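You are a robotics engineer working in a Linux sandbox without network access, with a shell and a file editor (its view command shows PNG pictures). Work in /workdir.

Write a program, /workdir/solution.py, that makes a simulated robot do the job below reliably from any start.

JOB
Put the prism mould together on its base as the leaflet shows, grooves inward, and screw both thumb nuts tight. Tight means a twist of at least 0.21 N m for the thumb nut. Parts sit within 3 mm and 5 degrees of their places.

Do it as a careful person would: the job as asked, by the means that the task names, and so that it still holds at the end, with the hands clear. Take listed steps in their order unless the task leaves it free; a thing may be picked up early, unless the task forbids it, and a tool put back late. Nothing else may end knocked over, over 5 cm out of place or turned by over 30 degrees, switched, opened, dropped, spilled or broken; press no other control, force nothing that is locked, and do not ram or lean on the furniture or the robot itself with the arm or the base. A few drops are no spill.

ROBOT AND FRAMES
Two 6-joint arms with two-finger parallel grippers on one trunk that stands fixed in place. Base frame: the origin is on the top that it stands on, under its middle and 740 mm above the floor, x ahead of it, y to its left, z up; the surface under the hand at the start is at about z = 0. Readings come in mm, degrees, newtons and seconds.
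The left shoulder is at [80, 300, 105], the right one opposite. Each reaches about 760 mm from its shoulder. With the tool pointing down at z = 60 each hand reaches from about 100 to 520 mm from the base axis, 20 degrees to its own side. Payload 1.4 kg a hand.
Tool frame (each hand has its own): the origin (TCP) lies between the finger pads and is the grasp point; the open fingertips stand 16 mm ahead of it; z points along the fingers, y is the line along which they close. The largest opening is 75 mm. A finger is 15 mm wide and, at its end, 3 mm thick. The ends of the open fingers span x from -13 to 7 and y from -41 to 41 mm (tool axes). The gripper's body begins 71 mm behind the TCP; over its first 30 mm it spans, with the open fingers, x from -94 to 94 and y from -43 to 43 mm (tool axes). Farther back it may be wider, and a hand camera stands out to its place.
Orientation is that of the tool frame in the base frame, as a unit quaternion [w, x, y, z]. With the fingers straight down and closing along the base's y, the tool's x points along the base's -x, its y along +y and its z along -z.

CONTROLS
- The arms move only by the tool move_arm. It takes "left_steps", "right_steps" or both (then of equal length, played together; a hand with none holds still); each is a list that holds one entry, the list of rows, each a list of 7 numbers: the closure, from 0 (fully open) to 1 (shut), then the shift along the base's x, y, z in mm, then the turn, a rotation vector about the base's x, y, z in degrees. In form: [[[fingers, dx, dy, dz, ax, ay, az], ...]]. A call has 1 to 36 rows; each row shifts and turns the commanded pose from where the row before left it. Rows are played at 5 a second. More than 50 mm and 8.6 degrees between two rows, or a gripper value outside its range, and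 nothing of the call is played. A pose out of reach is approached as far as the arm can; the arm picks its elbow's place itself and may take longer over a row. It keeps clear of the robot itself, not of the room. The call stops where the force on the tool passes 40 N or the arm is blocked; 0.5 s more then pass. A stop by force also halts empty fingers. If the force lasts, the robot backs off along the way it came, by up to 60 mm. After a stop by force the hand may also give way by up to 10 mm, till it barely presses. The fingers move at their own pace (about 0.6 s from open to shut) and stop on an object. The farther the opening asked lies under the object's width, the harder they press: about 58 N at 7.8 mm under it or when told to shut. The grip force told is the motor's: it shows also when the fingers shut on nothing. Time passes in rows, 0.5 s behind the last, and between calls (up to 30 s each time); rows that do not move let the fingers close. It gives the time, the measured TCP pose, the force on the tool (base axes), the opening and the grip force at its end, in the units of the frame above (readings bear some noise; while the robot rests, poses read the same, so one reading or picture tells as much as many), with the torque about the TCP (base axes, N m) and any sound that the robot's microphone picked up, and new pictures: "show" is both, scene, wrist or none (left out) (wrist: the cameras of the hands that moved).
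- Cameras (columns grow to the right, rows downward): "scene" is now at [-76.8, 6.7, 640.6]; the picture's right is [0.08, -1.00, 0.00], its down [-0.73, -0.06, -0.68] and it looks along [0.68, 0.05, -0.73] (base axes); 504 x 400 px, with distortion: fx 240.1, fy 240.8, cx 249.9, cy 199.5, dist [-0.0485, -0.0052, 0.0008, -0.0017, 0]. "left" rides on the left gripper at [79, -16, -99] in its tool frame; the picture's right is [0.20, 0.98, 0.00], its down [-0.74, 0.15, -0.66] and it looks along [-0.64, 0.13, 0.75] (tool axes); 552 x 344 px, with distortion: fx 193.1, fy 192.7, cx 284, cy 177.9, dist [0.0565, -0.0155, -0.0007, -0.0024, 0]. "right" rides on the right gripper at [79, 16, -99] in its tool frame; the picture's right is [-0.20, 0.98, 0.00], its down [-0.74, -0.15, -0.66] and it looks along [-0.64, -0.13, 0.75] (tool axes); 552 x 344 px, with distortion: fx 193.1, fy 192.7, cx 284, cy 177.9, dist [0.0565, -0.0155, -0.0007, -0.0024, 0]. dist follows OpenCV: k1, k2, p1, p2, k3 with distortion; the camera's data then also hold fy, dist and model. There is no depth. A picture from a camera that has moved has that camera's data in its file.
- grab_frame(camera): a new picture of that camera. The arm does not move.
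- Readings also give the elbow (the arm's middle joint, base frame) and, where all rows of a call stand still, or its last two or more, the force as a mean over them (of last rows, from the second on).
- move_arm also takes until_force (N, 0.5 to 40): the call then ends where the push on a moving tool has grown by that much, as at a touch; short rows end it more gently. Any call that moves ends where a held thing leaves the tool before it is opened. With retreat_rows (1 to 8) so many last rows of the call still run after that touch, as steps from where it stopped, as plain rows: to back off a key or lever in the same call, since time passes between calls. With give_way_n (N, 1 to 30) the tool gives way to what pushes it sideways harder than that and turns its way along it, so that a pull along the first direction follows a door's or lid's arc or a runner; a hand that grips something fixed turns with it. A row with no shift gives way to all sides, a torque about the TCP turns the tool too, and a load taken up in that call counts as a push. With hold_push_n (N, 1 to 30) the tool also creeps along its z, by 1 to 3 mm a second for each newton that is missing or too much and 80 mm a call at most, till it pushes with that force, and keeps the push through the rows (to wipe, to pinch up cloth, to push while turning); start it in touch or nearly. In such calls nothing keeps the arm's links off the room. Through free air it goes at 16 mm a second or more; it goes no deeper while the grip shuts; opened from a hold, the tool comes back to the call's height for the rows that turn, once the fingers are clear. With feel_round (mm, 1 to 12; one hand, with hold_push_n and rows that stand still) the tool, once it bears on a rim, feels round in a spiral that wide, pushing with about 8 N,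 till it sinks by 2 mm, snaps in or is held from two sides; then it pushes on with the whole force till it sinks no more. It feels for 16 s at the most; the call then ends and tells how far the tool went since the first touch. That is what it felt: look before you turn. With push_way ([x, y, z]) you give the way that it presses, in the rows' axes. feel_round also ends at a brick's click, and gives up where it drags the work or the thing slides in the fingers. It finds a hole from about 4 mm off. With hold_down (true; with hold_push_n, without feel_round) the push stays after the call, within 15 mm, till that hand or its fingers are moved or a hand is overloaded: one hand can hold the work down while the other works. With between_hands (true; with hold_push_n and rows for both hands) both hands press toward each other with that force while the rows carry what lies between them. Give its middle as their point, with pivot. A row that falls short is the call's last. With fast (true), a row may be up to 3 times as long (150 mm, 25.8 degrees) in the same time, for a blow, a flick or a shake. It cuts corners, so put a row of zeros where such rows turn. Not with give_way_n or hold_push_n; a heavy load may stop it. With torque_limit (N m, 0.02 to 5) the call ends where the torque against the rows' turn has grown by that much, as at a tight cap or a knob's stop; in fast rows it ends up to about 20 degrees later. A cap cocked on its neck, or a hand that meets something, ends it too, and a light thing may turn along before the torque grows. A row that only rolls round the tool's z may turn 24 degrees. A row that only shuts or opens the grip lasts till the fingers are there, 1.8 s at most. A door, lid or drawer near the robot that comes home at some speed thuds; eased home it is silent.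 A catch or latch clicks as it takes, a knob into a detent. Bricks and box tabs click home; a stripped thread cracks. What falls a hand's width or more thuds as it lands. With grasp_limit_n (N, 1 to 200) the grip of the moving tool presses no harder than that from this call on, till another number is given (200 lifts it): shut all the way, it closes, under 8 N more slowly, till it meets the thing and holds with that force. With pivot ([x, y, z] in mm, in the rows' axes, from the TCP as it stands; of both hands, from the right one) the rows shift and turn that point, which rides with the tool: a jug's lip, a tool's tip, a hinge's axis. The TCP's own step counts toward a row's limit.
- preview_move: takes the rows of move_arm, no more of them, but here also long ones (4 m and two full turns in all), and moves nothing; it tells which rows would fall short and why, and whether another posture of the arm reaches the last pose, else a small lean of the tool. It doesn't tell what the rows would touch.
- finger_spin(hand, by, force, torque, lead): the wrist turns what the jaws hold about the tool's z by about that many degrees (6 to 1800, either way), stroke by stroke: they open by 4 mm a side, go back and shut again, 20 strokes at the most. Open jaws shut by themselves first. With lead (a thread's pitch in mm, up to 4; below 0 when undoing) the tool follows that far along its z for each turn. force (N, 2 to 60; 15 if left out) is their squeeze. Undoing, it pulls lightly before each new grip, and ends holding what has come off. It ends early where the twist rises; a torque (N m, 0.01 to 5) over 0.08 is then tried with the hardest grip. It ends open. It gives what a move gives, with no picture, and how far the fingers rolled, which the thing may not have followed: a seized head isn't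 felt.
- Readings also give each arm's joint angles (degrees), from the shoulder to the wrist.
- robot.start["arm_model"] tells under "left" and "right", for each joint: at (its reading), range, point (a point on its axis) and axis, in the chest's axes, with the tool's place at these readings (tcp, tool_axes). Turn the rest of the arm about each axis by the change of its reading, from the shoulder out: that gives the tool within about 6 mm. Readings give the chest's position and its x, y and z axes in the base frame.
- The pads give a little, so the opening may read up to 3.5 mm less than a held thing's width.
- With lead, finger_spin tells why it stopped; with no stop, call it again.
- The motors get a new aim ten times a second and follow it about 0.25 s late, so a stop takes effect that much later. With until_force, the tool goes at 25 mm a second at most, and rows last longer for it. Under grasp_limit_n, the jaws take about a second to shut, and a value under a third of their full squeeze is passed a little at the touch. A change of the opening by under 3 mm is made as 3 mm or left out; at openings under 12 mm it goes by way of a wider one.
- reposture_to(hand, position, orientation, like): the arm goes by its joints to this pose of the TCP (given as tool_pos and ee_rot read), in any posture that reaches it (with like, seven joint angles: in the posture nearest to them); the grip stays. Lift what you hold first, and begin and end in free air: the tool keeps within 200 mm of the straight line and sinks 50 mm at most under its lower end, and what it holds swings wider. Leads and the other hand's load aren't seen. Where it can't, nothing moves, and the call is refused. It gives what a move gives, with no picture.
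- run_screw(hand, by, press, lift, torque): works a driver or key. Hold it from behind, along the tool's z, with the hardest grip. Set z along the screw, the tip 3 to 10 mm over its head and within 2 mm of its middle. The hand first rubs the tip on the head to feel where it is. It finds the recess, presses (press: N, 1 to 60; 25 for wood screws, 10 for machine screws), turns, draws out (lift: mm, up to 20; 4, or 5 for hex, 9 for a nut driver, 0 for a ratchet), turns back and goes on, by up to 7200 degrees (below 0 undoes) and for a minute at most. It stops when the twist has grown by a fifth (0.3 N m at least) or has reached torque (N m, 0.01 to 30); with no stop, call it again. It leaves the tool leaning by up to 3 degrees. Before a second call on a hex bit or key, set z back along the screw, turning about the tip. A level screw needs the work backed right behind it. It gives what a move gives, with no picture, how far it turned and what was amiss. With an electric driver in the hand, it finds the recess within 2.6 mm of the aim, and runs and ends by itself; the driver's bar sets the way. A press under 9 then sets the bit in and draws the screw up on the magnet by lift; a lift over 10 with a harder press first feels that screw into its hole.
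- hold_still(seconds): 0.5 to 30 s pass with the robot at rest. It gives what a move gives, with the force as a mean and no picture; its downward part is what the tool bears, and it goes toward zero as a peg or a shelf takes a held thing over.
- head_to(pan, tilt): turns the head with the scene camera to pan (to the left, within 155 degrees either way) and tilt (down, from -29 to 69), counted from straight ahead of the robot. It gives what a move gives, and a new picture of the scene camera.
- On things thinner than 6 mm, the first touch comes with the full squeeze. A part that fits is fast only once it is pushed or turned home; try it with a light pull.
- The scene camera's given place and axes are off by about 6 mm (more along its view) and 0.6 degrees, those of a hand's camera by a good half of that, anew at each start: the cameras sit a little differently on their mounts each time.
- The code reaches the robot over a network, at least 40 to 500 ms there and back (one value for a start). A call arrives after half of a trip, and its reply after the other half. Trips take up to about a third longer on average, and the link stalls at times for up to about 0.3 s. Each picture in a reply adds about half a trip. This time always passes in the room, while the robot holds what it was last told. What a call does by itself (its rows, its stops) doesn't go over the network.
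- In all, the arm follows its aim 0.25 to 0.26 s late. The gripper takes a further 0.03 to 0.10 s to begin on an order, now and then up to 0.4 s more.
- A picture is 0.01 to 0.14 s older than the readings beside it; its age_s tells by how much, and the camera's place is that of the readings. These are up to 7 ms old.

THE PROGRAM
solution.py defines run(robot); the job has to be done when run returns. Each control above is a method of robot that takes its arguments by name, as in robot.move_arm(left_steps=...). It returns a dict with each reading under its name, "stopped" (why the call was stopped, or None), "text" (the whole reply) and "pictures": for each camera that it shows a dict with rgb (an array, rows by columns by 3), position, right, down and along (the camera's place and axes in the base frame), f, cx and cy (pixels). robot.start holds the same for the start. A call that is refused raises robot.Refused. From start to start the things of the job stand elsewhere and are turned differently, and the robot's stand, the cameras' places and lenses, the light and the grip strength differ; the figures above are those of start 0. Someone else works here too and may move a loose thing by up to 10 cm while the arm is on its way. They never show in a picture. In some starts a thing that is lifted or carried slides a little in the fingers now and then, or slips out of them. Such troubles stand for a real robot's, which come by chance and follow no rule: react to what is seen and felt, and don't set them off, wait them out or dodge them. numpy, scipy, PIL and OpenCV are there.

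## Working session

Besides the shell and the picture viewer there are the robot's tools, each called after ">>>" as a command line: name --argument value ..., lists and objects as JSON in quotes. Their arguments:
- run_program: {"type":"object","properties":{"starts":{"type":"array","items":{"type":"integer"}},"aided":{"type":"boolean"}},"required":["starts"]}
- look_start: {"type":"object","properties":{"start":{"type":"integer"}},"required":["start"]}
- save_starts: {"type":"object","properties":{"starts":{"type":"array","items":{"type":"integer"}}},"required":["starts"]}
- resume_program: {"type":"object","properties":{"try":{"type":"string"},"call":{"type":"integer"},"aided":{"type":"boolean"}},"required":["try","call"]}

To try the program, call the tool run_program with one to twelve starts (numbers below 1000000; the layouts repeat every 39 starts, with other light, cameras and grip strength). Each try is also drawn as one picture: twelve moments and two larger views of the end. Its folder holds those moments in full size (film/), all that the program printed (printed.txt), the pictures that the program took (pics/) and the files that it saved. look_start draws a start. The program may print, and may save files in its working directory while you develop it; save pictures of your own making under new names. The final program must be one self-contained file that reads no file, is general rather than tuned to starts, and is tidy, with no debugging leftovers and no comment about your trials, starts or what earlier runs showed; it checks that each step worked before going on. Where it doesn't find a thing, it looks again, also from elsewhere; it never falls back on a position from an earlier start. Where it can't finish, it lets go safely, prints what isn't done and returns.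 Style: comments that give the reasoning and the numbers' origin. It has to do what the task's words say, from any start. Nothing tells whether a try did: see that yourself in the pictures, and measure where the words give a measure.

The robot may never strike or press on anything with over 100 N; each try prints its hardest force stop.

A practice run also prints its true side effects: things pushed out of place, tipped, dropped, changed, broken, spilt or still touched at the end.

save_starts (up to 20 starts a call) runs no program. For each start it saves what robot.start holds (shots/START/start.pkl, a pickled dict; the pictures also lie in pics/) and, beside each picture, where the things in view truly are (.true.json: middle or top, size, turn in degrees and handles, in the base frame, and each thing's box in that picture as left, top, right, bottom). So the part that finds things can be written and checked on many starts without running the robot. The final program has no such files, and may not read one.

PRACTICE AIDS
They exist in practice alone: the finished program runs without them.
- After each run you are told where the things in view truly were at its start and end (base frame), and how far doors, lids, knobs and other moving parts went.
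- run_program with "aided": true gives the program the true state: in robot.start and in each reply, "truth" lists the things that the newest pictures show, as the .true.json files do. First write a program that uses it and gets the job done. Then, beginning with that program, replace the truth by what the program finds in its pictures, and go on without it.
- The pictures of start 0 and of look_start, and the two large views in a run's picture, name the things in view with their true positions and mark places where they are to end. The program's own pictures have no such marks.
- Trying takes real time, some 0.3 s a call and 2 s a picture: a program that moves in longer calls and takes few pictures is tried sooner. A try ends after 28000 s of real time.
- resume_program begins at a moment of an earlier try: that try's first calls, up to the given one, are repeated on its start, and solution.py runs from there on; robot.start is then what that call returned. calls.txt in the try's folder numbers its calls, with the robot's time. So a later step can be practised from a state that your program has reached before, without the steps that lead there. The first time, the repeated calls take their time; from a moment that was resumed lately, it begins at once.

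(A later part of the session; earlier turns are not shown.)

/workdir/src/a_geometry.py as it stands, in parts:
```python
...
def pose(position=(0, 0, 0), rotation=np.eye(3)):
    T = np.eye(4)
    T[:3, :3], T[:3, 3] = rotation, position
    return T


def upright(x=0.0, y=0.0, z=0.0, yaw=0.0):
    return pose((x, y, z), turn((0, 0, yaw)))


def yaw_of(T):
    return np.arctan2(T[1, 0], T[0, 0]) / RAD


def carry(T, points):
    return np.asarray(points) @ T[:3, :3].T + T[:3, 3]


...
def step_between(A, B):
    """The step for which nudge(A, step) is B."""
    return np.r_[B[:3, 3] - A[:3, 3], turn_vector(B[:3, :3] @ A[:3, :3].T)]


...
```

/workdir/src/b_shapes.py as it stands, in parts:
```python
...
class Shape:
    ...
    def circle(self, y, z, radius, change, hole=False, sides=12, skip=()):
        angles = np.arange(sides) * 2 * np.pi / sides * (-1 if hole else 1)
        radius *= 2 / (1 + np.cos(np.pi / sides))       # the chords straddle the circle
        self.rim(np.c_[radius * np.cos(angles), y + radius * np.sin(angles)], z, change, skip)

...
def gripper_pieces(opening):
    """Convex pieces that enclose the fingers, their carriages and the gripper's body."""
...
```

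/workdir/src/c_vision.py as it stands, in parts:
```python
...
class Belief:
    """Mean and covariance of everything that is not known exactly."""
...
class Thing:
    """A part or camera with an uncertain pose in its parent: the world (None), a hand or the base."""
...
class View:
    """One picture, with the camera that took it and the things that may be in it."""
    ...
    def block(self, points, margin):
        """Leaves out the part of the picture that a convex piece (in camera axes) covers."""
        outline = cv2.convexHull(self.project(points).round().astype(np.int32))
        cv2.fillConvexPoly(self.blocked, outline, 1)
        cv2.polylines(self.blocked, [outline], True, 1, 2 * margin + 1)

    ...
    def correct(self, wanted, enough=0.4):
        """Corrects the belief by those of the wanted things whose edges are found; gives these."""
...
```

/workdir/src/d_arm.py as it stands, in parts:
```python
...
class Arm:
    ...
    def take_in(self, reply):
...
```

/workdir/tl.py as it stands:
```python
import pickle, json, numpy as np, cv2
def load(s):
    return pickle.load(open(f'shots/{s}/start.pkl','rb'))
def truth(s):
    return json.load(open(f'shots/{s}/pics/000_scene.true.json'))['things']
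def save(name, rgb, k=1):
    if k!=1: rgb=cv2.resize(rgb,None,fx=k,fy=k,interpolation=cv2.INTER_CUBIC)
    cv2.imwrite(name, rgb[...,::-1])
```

```bash
cd /workdir && cat > build.sh <<'E'
cat /workdir/src/*.py > /workdir/main.py
E
sh build.sh && cat > dv.py <<'E'
import numpy as np, cv2, pickle, json
np.set_printoptions(precision=2,suppress=True,linewidth=220)
def draw(view,k=2,last=None):
    wanted,m,trust=last or view.last
    im=view.rgb.copy(); 
    im=cv2.resize(im,None,fx=k,fy=k,interpolation=cv2.INTER_CUBIC)
    cs,_=cv2.findContours(cv2.resize(view.blocked,None,fx=k,fy=k,interpolation=cv2.INTER_NEAREST),cv2.RETR_LIST,1); cv2.drawContours(im,cs,-1,(255,0,255),1)
    for p,w in zip(m.pixel,trust): cv2.circle(im,tuple(int(a) for a in ((p+.5)*k-.5)*16),16 if k<5 else 24,(0,255,0) if w>.5 else (255,0,0),-1,cv2.LINE_AA,4)
    return im
def sheet(name,ims,cols=2):
    ims=list(ims)
    while len(ims)%cols: ims.append(np.zeros_like(ims[0]))
    cv2.imwrite(name,np.vstack([np.hstack(ims[i:i+cols]) for i in range(0,len(ims),cols)])[...,::-1])
def truth_things(tr):
    """kind, x, y, z (underside), yaw in my frames"""
    out=[]
    for t in tr:
        n=t['name']; x,y,z=t['centre']; a=t['yaw']; z=t['foot_top_z'][0]
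        k={'prism mould base':'base','mould wall':'wall','grooved end plate':'plate','filling hopper':'hopper','spacer collar':'collar','thumb nut':'nut'}.get(n)
        if not k: continue
        if k in('base','hopper'): a=(a+180)%180-90
        if k=='plate': a=(a+90)%180-90-90
        out.append((k,x,y,z,a))
    return out
E
cat > t1.py <<'E'
from main import *; from dv import *; import tl, time
class R: start=tl.load(0)
b=Belief(); arms={h:Arm(R,h,b) for h in ('left','right')}
rng=np.random.default_rng(0)
things=[Thing(b,k,upright(x+rng.normal()*3,y+rng.normal()*3,z,a+rng.normal()),(4,4,.1,.05,.05,1.5 if k not in('nut','collar') else 0)) for k,x,y,z,a in truth_things(tl.truth(0))]
L=pickle.load(open('runs/005_start0/log.pkl','rb')); ims=[]
def look(arm,pic):
    v=View(pic,arm.camera,things); E=inv(arm.camera.local)
    for p in gripper_pieces(arm.opening): v.block(carry(E,p),3)
    return v
for h,arm in arms.items():
    v=View(R.start['pictures'][h],arm.camera,[]); v.correct([arm.fingers]); print(h,arm.fingers.match,b.x[arm.camera.slot])
for i,(tag,h,T,q,r) in enumerate(L[:95]):
    arm=arms[h]; arm.aim=q; arm.take_in(r)
    if not r['pictures']: continue
    t0=time.time(); v=look(arm,r['pictures'][h]); pre=inv(things[0].pose)@arm.pose
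    f=v.correct(things+[arm.fingers]); post=inv(things[0].pose)@arm.pose
    print(i,tag,h,step_between(pre,post),' '.join('%s%d:%.2f'%(t.kind[0],t.marks,t.match) for t in things+[arm.fingers] if t.marks>9),'%.2f'%(time.time()-t0))
    if i in (1,3,13,92): ims.append(draw(v,2))
sheet('v/a.png',ims)
for a in arms.values(): print(b.x[a.offset],b.x[a.shift],b.x[a.sag],b.x[a.flex],b.x[a.camera.slot])
for t in things: print(t.kind,t.pose[:3,3],yaw_of(t.pose).round(1))
E
python t1.py
```

```text
left 0.8787085623826759 [ 4.16 -1.86 -3.8   0.27 -0.27  0.07]
right 0.8793636961485203 [-0.24  0.07 -3.41  0.27 -0.14 -0.1 ]
1 base left [ 7.62 10.   -4.33  5.4   0.64  2.11] b384:0.79 w97:0.61 w130:0.76 w117:0.82 w121:0.79 p14:0.80 h143:0.46 f102:0.90 1.35
2 base left [-0.22 -0.23 -0.44  0.15 -0.01 -0.01] b407:0.80 w122:0.67 w148:0.67 w125:0.81 w49:0.76 p31:0.84 f102:0.87 0.14
3 base left [ 0.62 -0.39 -0.44  0.16  0.04 -0.05] b336:0.77 w118:0.68 w139:0.70 w119:0.78 w53:0.84 p25:0.84 f102:0.88 0.14
4 base left [-0.15 -0.75 -0.33 -0.1  -0.21 -0.09] b426:0.82 w67:0.62 w102:0.54 w109:0.59 w99:0.73 h247:0.82 c62:0.89 f102:0.89 0.17
5 base left [-0.15  0.45 -0.81 -0.1   0.16  0.19] b364:0.79 w16:0.53 p76:0.81 h77:0.89 c34:0.87 n34:0.87 n34:0.83 f102:0.90 0.12
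6 base left [ 0.31 -0.32 -0.21 -0.02 -0.07 -0.2 ] b448:0.82 w35:0.48 w62:0.53 w95:0.64 w80:0.77 h246:0.79 f102:0.88 0.14
7 base left [ 0.15 -0.19  0.8  -0.12  0.03 -0.09] b360:0.79 w76:0.82 w37:0.65 p66:0.86 f102:0.89 0.11
8 base left [-0.44  0.42 -0.05  0.03  0.13  0.14] b260:0.86 w23:0.67 w18:0.60 f102:0.85 0.08
9 base left [-1.28  0.04  0.17  0.16  0.26 -0.16] b363:0.82 w79:0.80 w90:0.73 w17:0.69 p121:0.87 f102:0.86 0.12
10 base left [-0.3  -0.19  0.04  0.04  0.15  0.02] b302:0.85 w56:0.56 w93:0.67 w151:0.77 f102:0.89 0.12
12 base left [-0.58 -0.65  0.68  0.11 -0.12 -0.03] b453:0.86 w125:0.81 w66:0.79 w28:0.87 p231:0.85 h83:0.83 f102:0.88 0.15
13 base left [ 0.05  0.97 -0.43 -0.07  0.13 -0.05] b354:0.84 w105:0.79 w51:0.86 w28:0.79 w23:0.79 p254:0.85 h48:0.77 f102:0.89 0.11
14 base left [ 0.87 -0.56 -0.32 -0.08 -0.38 -0.1 ] b453:0.86 w160:0.69 w108:0.84 w37:0.78 w14:0.80 p216:0.86 f102:0.83 0.14
15 base left [-0.97 -0.4   0.95 -0.18  0.24 -0.08] b243:0.83 w28:0.58 w30:0.75 w10:0.74 p46:0.79 f102:0.88 0.08
16 base left [ 0.15  0.42 -0.8   0.27 -0.06  0.02] b466:0.83 w152:0.71 w126:0.81 w41:0.84 w17:0.73 p184:0.87 h28:0.80 f102:0.87 0.11
17 h0 left [ 0.7  -0.45 -0.11 -0.08 -0.09 -0.06] b410:0.78 w91:0.60 w121:0.66 w128:0.79 w80:0.81 h20:0.73 f102:0.86 0.11
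20 hy0 left [-0.86  0.2   0.47  0.04  0.17 -0.05] b404:0.78 w91:0.65 w121:0.70 w128:0.81 w85:0.83 h20:0.81 f102:0.87 0.11
23 hy0 left [ 0.17  0.11 -0.24  0.04  0.01  0.02] b403:0.80 w86:0.61 w120:0.66 w126:0.80 w94:0.83 h17:0.82 f102:0.87 0.10
26 hy0 left [ 0.28 -0.76  0.15 -0.1  -0.1   0.01] b401:0.79 w86:0.62 w120:0.66 w126:0.81 w94:0.83 h17:0.84 f102:0.88 0.12
29 hy0 left [ 0.95  0.01  0.24 -0.11 -0.11  0.2 ] b403:0.79 w89:0.61 w120:0.68 w126:0.78 w91:0.83 h13:0.86 f102:0.88 0.12
32 hy0 left [ 0.05  0.02 -0.13 -0.02 -0.01  0.11] b407:0.79 w95:0.61 w125:0.70 w129:0.81 w74:0.83 f102:0.87 0.11
35 hy0 left [-0.04  0.15 -0.32  0.    0.02  0.  ] b415:0.79 w97:0.60 w128:0.72 w129:0.81 w67:0.81 f102:0.87 0.11
38 hy0 left [-0.06  0.36 -0.33  0.05  0.04  0.07] b415:0.79 w98:0.60 w128:0.69 w131:0.81 w64:0.80 f102:0.87 0.11
41 hy0 left [-0.93  0.01 -0.14  0.1   0.11 -0.24] b412:0.79 w95:0.61 w126:0.69 w130:0.80 w69:0.83 f102:0.89 0.11
44 hy1 left [ 0.71 -0.02  0.37 -0.06 -0.11  0.02] b411:0.79 w95:0.62 w126:0.67 w130:0.79 w71:0.82 f102:0.88 0.11
47 hy1 left [-0.1  -0.57 -0.2  -0.05 -0.02 -0.02] b412:0.78 w98:0.61 w127:0.68 w129:0.79 w70:0.82 f102:0.86 0.11
50 hy1 left [-0.43  0.08 -0.03  0.03  0.02  0.  ] b412:0.78 w98:0.62 w127:0.71 w129:0.80 w70:0.83 f102:0.85 0.11
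53 hy1 left [ 0.52  0.56 -0.05  0.03 -0.03  0.18] b411:0.78 w98:0.60 w127:0.68 w129:0.79 w71:0.83 f102:0.87 0.11
56 hy1 left [-0.12 -0.    0.21  0.03  0.02 -0.03] b407:0.78 w91:0.63 w121:0.69 w129:0.80 w81:0.81 h10:0.85 f102:0.87 0.11
59 hy1 left [-0.02  0.27  0.03  0.05  0.04  0.02] b403:0.78 w86:0.62 w119:0.67 w127:0.78 w93:0.84 h20:0.85 f102:0.88 0.12
62 hy1 left [ 0.16 -0.24  0.22 -0.05 -0.03  0.01] b403:0.79 w86:0.62 w119:0.68 w128:0.77 w93:0.84 h21:0.84 f102:0.87 0.12
65 hy1 left [-0.21 -0.4  -0.03 -0.01  0.01 -0.11] b404:0.80 w86:0.63 w119:0.69 w126:0.79 w93:0.84 h21:0.83 f102:0.88 0.12
68 hy2 left [-0.46 -0.19  0.07  0.01  0.04 -0.06] b402:0.79 w88:0.61 w119:0.67 w127:0.78 w91:0.83 h20:0.85 f102:0.87 0.11
71 hy2 left [ 0.13 -0.23 -0.26 -0.02 -0.02 -0.03] b407:0.80 w95:0.64 w126:0.69 w127:0.83 w81:0.84 h17:0.85 f102:0.87 0.11
74 hy2 left [ 0.14 -0.13 -0.01 -0.03 -0.02 -0.  ] b408:0.79 w96:0.63 w127:0.70 w127:0.81 w81:0.82 h16:0.85 f102:0.87 0.11
77 hy2 left [-0.34  0.39  0.26  0.07  0.06 -0.01] b407:0.79 w93:0.61 w123:0.67 w126:0.82 w87:0.83 h18:0.85 f102:0.87 0.11
80 hy2 left [ 0.36 -0.15 -0.08 -0.05 -0.04  0.04] b405:0.79 w90:0.63 w120:0.68 w128:0.82 w85:0.82 h14:0.83 f102:0.88 0.12
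83 hy2 left [-0.16  0.13  0.28  0.01  0.01 -0.  ] b408:0.80 w85:0.65 w118:0.72 w130:0.80 w85:0.84 h12:0.86 f102:0.88 0.11
86 hy2 left [-0.05 -0.04 -0.2  -0.02  0.03  0.06] b407:0.79 w85:0.62 w118:0.67 w130:0.80 w84:0.83 h12:0.84 f102:0.87 0.11
89 hy2 left [ 0.38  0.28 -0.2   0.04 -0.04 -0.01] b408:0.80 w88:0.63 w120:0.69 w129:0.80 w82:0.84 h10:0.88 f102:0.87 0.11
92 base right [-1.28  2.49 -4.6  -0.31 -0.21 -0.06] b303:0.20 p30:0.78 h391:0.80 c60:0.88 c61:0.87 n47:0.78 f102:0.85 1.35
93 base right [ 1.2  -2.86 -1.56 -0.41  0.   -0.23] b388:0.23 w13:0.79 p67:0.80 f102:0.89 0.59
94 base right [-0.52 -2.33  2.7  -0.29  0.22 -0.07] b370:0.19 p68:0.81 h76:0.86 c48:0.90 c40:0.85 n34:0.87 n34:0.85 f102:0.89 0.65
[ 0.23 -0.68  0.16  4.46  3.67  1.99] [15.14 -7.76 -6.07] [-0.26  0.04 -1.35] [ 0.   -0.04  0.01 -0.08  0.01 -0.09] [ 4.3  -1.28 -3.92  0.35 -0.23  0.3 ]
[-0.32  0.28 -0.39  0.73  0.6   0.1 ] [-2.45  1.9  -3.12] [-0.12  0.07 -0.13] [-0.23 -0.04  0.   -0.19 -0.09 -0.08] [-0.21 -0.32 -3.47  0.31 -0.05 -0.33]
base [335.53  43.6    1.27] -0.8
wall [286.81 324.65   3.64] -89.6
wall [336.44 332.88   3.63] -89.6
wall [386.2  325.28   3.76] -89.5
wall [435.85 333.86   3.55] -89.5
plate [236.71 328.59   4.45] -89.5
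plate [ 240.04 -279.42    3.99] -89.5
hopper [ 399.87 -278.88    3.68] 0.3
collar [ 284.21 -180.2     4.03] -90.7
collar [ 284.8  -245.02    4.01] -89.8
nut [ 285.24 -314.29    4.03] -90.2
nut [ 285.78 -379.37    3.97] -89.6
```

View /workdir/v/a.png

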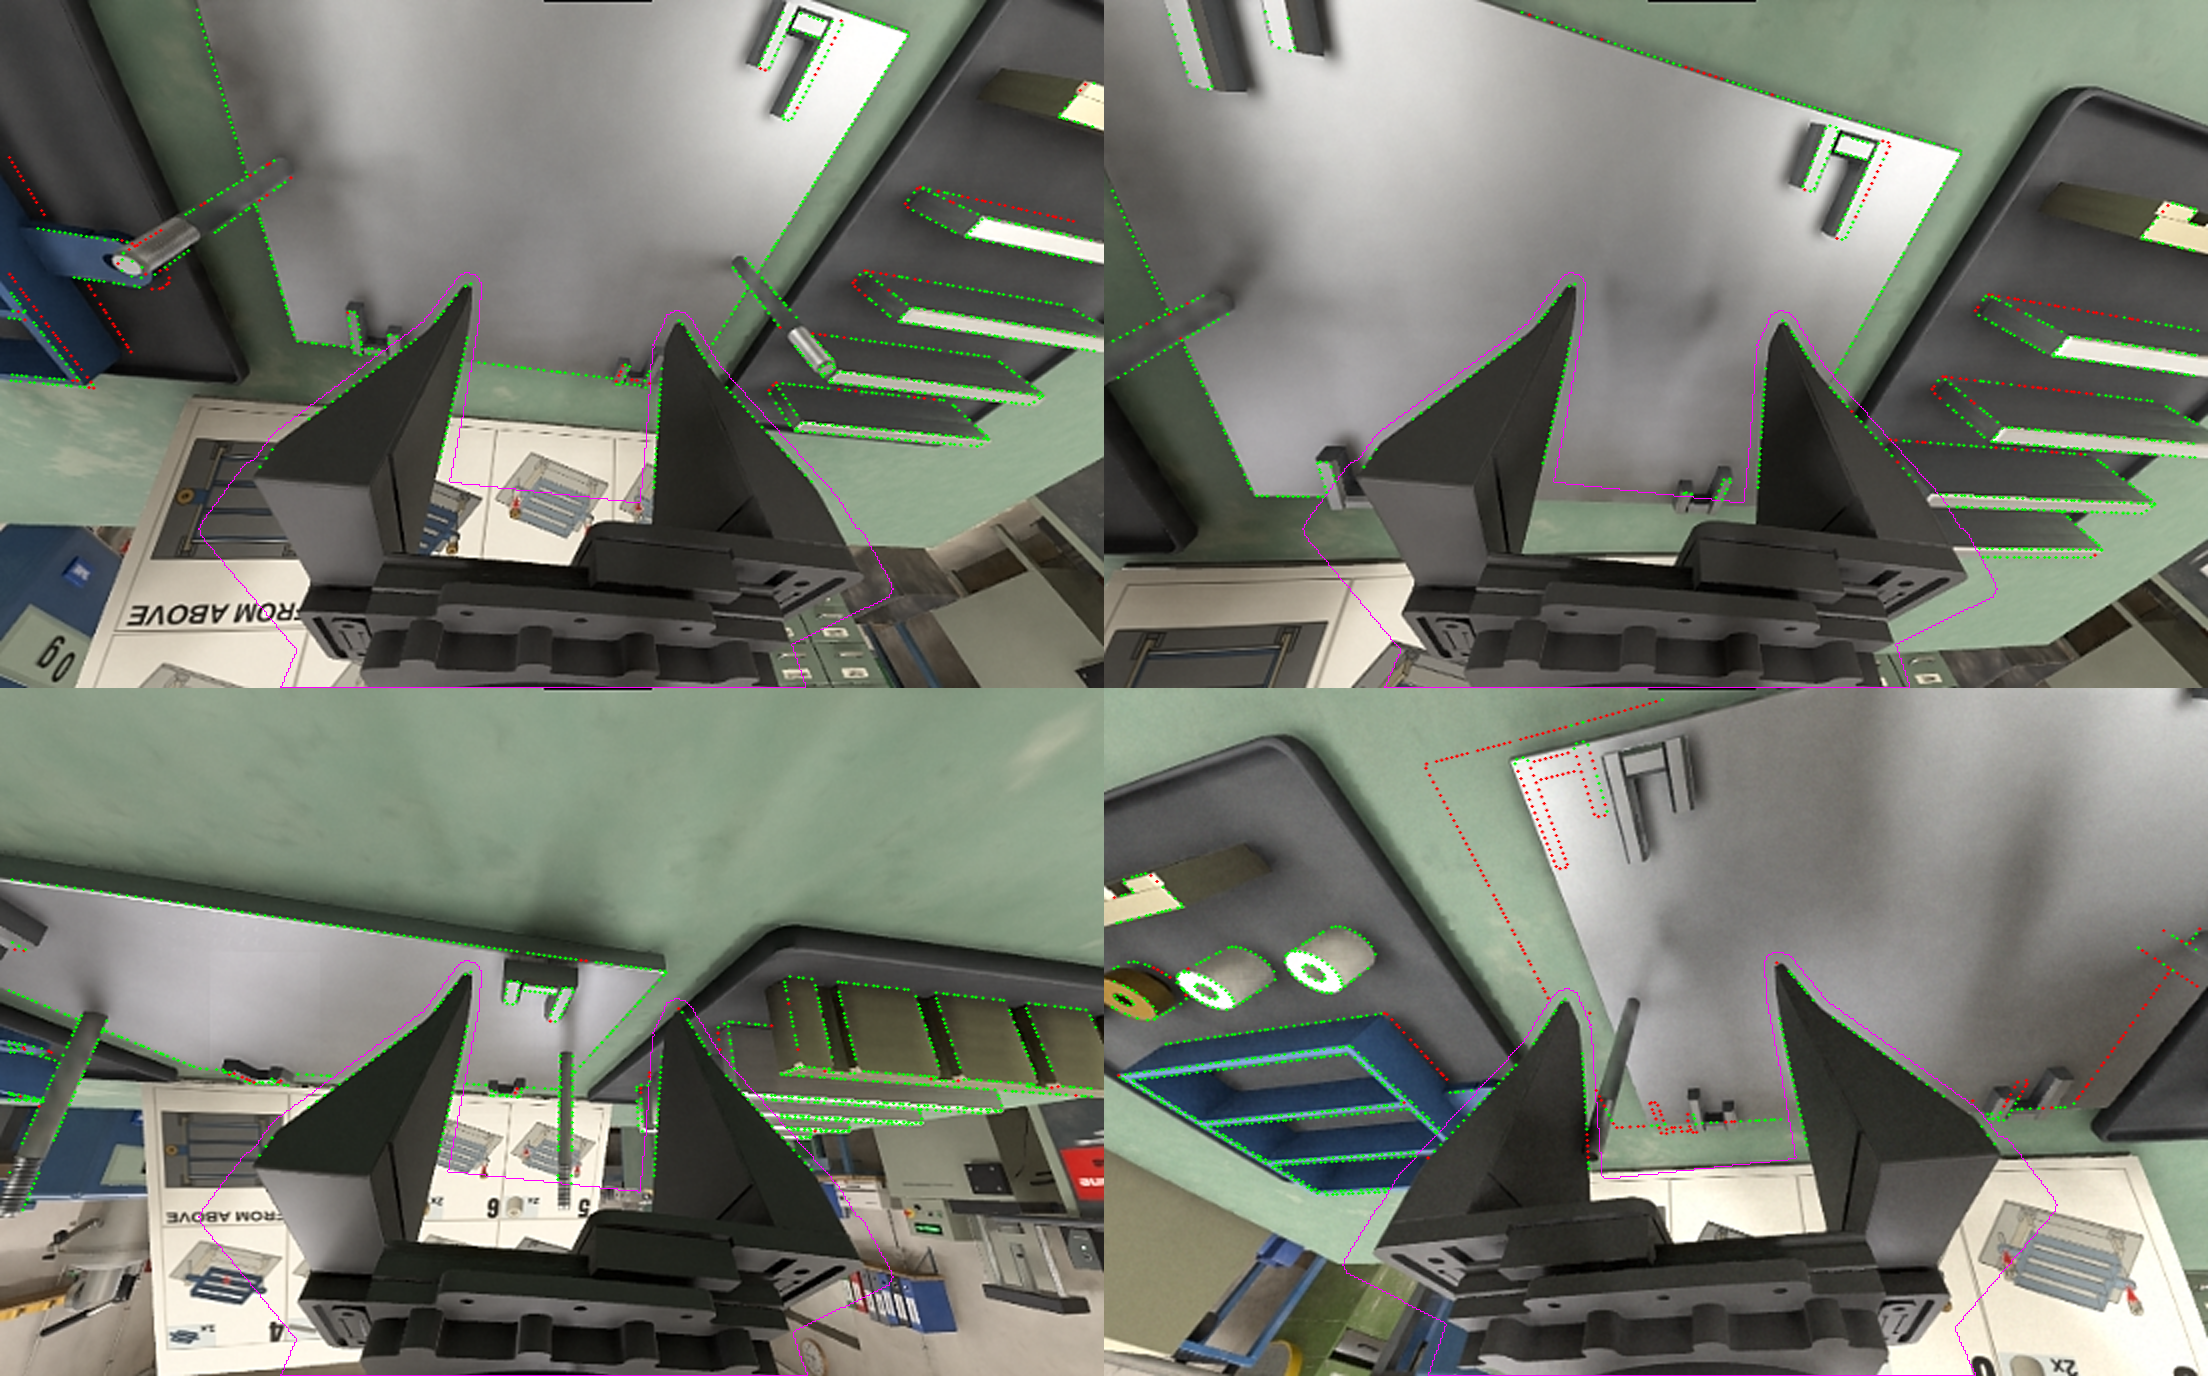

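```bash
cd /workdir && cat > t2.py <<'E'
import tl; from dv import *
for s in range(39):
    T=tl.truth(s); g=lambda n:[t for t in T if t['name']==n]
    f=lambda t:'(%d,%d,%d)'%(t['centre'][0],t['centre'][1],(t['yaw']+180)%180-90)
    print(s,'B',*map(f,g('prism mould base')),'L',*map(f,g('prism mould leaflet')),'W',*map(f,g('mould wall')),'P',*['(%d,%d)'%tuple(t['centre'][:2]) for t in g('grooved end plate')],'H',*map(f,g('filling hopper')),'C',*['(%d,%d)'%tuple(t['centre'][:2]) for t in g('spacer collar')+g('thumb nut')])
print(g('prism mould leaflet'))
E
python t2.py; ls runs/006_start0 runs/006_start0/film
```

```text
0 B (336,44,-1) L (606,36,0) W (290,326,0) (340,334,0) (390,326,0) (440,334,0) P (240,330) (238,-280) H (398,-280,0) C (283,-180) (283,-245) (283,-315) (283,-380)
1 B (311,82,-3) L (555,90,0) W (240,376,0) (290,384,0) (340,376,0) (393,361,-8) P (190,380) (188,-230) H (348,-230,0) C (233,-130) (233,-195) (233,-265) (233,-330)
2 B (307,91,1) L (550,101,1) W (240,376,0) (290,384,0) (340,376,0) (390,384,0) P (190,380) (188,-230) H (348,-230,0) C (233,-130) (233,-195) (233,-265) (233,-330)
3 B (282,79,-2) L (551,110,-1) W (240,376,0) (290,384,0) (340,376,0) (390,384,0) P (190,380) (188,-230) H (348,-230,0) C (225,-143) (233,-195) (233,-265) (233,-330)
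4 B (315,49,-3) L (605,40,0) W (290,326,0) (340,334,0) (390,326,0) (440,334,0) P (240,330) (238,-280) H (398,-280,0) C (287,-206) (283,-245) (283,-315) (283,-380)
5 B (311,51,-2) L (605,40,0) W (290,326,0) (340,334,0) (390,326,0) (440,334,0) P (240,330) (238,-280) H (398,-280,0) C (283,-180) (283,-245) (283,-315) (283,-380)
6 B (311,48,2) L (601,21,0) W (290,326,0) (340,334,0) (390,326,0) (440,334,0) P (240,330) (238,-280) H (398,-280,0) C (273,-197) (283,-245) (283,-315) (283,-380)
7 B (282,86,0) L (555,90,0) W (240,376,0) (290,384,0) (340,376,0) (390,384,0) P (190,380) (188,-230) H (348,-230,0) C (242,-122) (233,-195) (233,-265) (233,-330)
8 B (306,47,1) L (603,21,0) W (290,326,0) (340,334,0) (381,304,12) (440,334,0) P (240,330) (238,-280) H (398,-280,0) C (283,-180) (283,-245) (283,-315) (283,-380)
9 B (268,83,-5) L (555,90,0) W (240,376,0) (290,384,0) (340,376,0) (390,384,0) P (190,380) (188,-230) H (348,-230,0) C (227,-112) (233,-195) (233,-265) (233,-330)
10 B (277,86,-7) L (555,90,0) W (240,376,0) (290,384,0) (340,376,0) (390,384,0) P (190,380) (188,-230) H (348,-230,0) C (234,-116) (233,-195) (233,-265) (233,-330)
11 B (309,38,3) L (605,40,0) W (290,326,0) (340,334,0) (390,326,0) (440,334,0) P (240,330) (238,-280) H (398,-280,0) C (283,-180) (283,-245) (283,-315) (283,-380)
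12 B (279,81,1) L (555,90,0) W (240,376,0) (290,384,0) (340,376,0) (405,405,-5) P (190,380) (188,-230) H (348,-230,0) C (233,-130) (233,-195) (233,-265) (233,-330)
13 B (312,48,2) L (605,27,1) W (290,326,0) (340,334,0) (390,326,0) (435,314,-4) P (240,330) (238,-280) H (398,-280,0) C (283,-180) (283,-245) (283,-315) (283,-380)
14 B (323,77,-3) L (605,90,0) W (290,376,0) (340,384,0) (390,376,0) (440,384,0) P (240,380) (238,-230) H (398,-230,0) C (283,-130) (283,-195) (283,-265) (283,-330)
15 B (347,81,5) L (605,90,0) W (290,376,0) (340,384,0) (390,376,0) (440,384,0) P (240,380) (238,-230) H (398,-230,0) C (283,-130) (283,-195) (283,-265) (283,-330)
16 B (311,37,-6) L (605,40,0) W (290,326,0) (340,334,0) (390,326,0) (440,334,0) P (240,330) (238,-280) H (398,-280,0) C (283,-180) (283,-245) (283,-315) (283,-380)
17 B (315,79,1) L (550,91,-1) W (240,376,0) (290,384,0) (340,376,0) (390,384,0) P (190,380) (188,-230) H (348,-230,0) C (233,-130) (233,-195) (233,-265) (233,-330)
18 B (359,44,-4) L (605,40,0) W (290,326,0) (340,334,0) (390,326,0) (440,334,0) P (240,330) (238,-280) H (398,-280,0) C (283,-180) (283,-245) (283,-315) (283,-380)
19 B (324,52,0) L (603,81,-1) W (290,326,0) (340,334,0) (390,326,0) (448,301,4) P (240,330) (238,-280) H (398,-280,0) C (283,-180) (283,-245) (283,-380)
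20 B (363,43,-3) L (602,28,-1) W (290,326,0) (340,334,0) (390,326,0) (440,334,0) P (240,330) (238,-280) H (398,-280,0) C (283,-180) (283,-245) (283,-315) (283,-380)
21 B (350,49,2) L (605,40,0) W (290,326,0) (340,334,0) (390,326,0) (440,334,0) P (240,330) (238,-280) H (398,-280,0) C (295,-179) (283,-245) (283,-315) (283,-380)
22 B (264,89,-7) L (551,128,0) W (240,376,0) (290,384,0) (340,376,0) (390,384,0) P (190,380) (188,-230) H (348,-230,0) C (233,-130) (233,-195) (233,-265) (233,-330)
23 B (338,54,-1) L (605,40,0) W (290,326,0) (340,334,0) (390,326,0) (440,334,0) P (240,330) (238,-280) H (398,-280,0) C (289,-205) (283,-245) (283,-315) (283,-380)
24 B (272,82,4) L (550,65,0) W (240,376,0) (290,384,0) (340,376,0) (390,384,0) P (190,380) (188,-230) H (348,-230,0) C (233,-159) (233,-195) (233,-265) (233,-330)
25 B (288,78,2) L (555,90,0) W (240,376,0) (290,384,0) (340,376,0) (390,384,0) P (190,380) (188,-230) H (348,-230,0) C (233,-157) (233,-195) (233,-265) (233,-330)
26 B (271,80,-5) L (555,90,0) W (240,376,0) (290,384,0) (340,376,0) (389,413,-16) P (190,380) (188,-230) H (348,-230,0) C (233,-130) (233,-195) (233,-265) (233,-330)
27 B (344,29,-4) L (601,21,1) W (290,326,0) (340,334,0) (390,326,0) (440,334,0) P (240,330) (238,-280) H (398,-280,0) C (283,-180) (283,-245) (283,-315) (283,-380)
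28 B (322,34,-4) L (605,40,0) W (290,326,0) (347,356,2) (390,326,0) (440,334,0) P (240,330) (238,-280) H (398,-280,0) C (270,-195) (283,-245) (283,-315) (283,-380)
29 B (327,52,-4) L (602,51,-1) W (290,326,0) (340,334,0) (390,326,0) (440,334,0) P (240,330) (238,-280) H (398,-280,0) C (283,-180) (283,-245) (283,-315) (283,-380)
30 B (277,91,-9) L (548,73,0) W (240,376,0) (290,384,0) (340,376,0) (390,384,0) P (190,380) (188,-230) H (348,-230,0) C (233,-149) (233,-195) (233,-265) (233,-330)
31 B (319,51,-3) L (599,9,0) W (290,326,0) (340,334,0) (390,326,0) (440,334,0) P (240,330) (238,-280) H (398,-280,0) C (283,-180) (283,-245) (283,-315) (283,-380)
32 B (307,48,6) L (605,40,0) W (290,326,0) (340,334,0) (390,326,0) (440,334,0) P (240,330) (238,-280) H (398,-280,0) C (296,-194) (283,-245) (283,-315) (283,-380)
33 B (338,49,5) L (605,40,0) W (290,326,0) (340,334,0) (390,326,0) (440,334,0) P (240,330) (238,-280) H (398,-280,0) C (293,-176) (283,-245) (283,-315) (283,-380)
34 B (325,49,1) L (600,32,1) W (290,326,0) (340,334,0) (390,326,0) (440,334,0) P (240,330) (238,-280) H (398,-280,0) C (288,-165) (283,-245) (283,-315) (283,-380)
35 B (303,55,-1) L (605,40,0) W (290,326,0) (340,334,0) (390,326,0) (445,359,-18) P (240,330) (238,-280) H (398,-280,0) C (278,-205) (283,-245) (283,-315) (283,-380)
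36 B (346,41,-3) L (605,40,0) W (290,326,0) (340,334,0) (390,326,0) (440,334,0) P (240,330) (238,-280) H (398,-280,0) C (283,-180) (283,-245) (283,-315) (283,-380)
37 B (288,78,2) L (549,71,0) W (240,376,0) (290,384,0) (340,376,0) (404,362,11) P (190,380) (188,-230) H (348,-230,0) C (233,-130) (233,-195) (233,-265) (233,-330)
38 B (331,41,-1) L (605,46,0) W (290,326,0) (340,334,0) (390,326,0) (432,360,1) P (240,330) (238,-280) H (398,-280,0) C (283,-180) (283,-245) (283,-315) (283,-380)
[{'name': 'prism mould leaflet', 'centre': [605.0, 46.0, 133.0], 'size': [420.0, 193.0, 265.0], 'yaw': -90.0, 'tilt': 0, 'foot_top_z': [0.0, 265.0], 'box': [154, 26, 324, 144]}]
runs/006_start0:
calls.txt
film
film.png
log.pkl
pics
printed.txt
solution.py

runs/006_start0/film:
00_0s.png
01_6s.png
02_18s.png
03_24s.png
04_30s.png
05_36s.png
06_49s.png
07_55s.png
08_60s.png
09_66s.png
10_77s.png
11_78s.png
```

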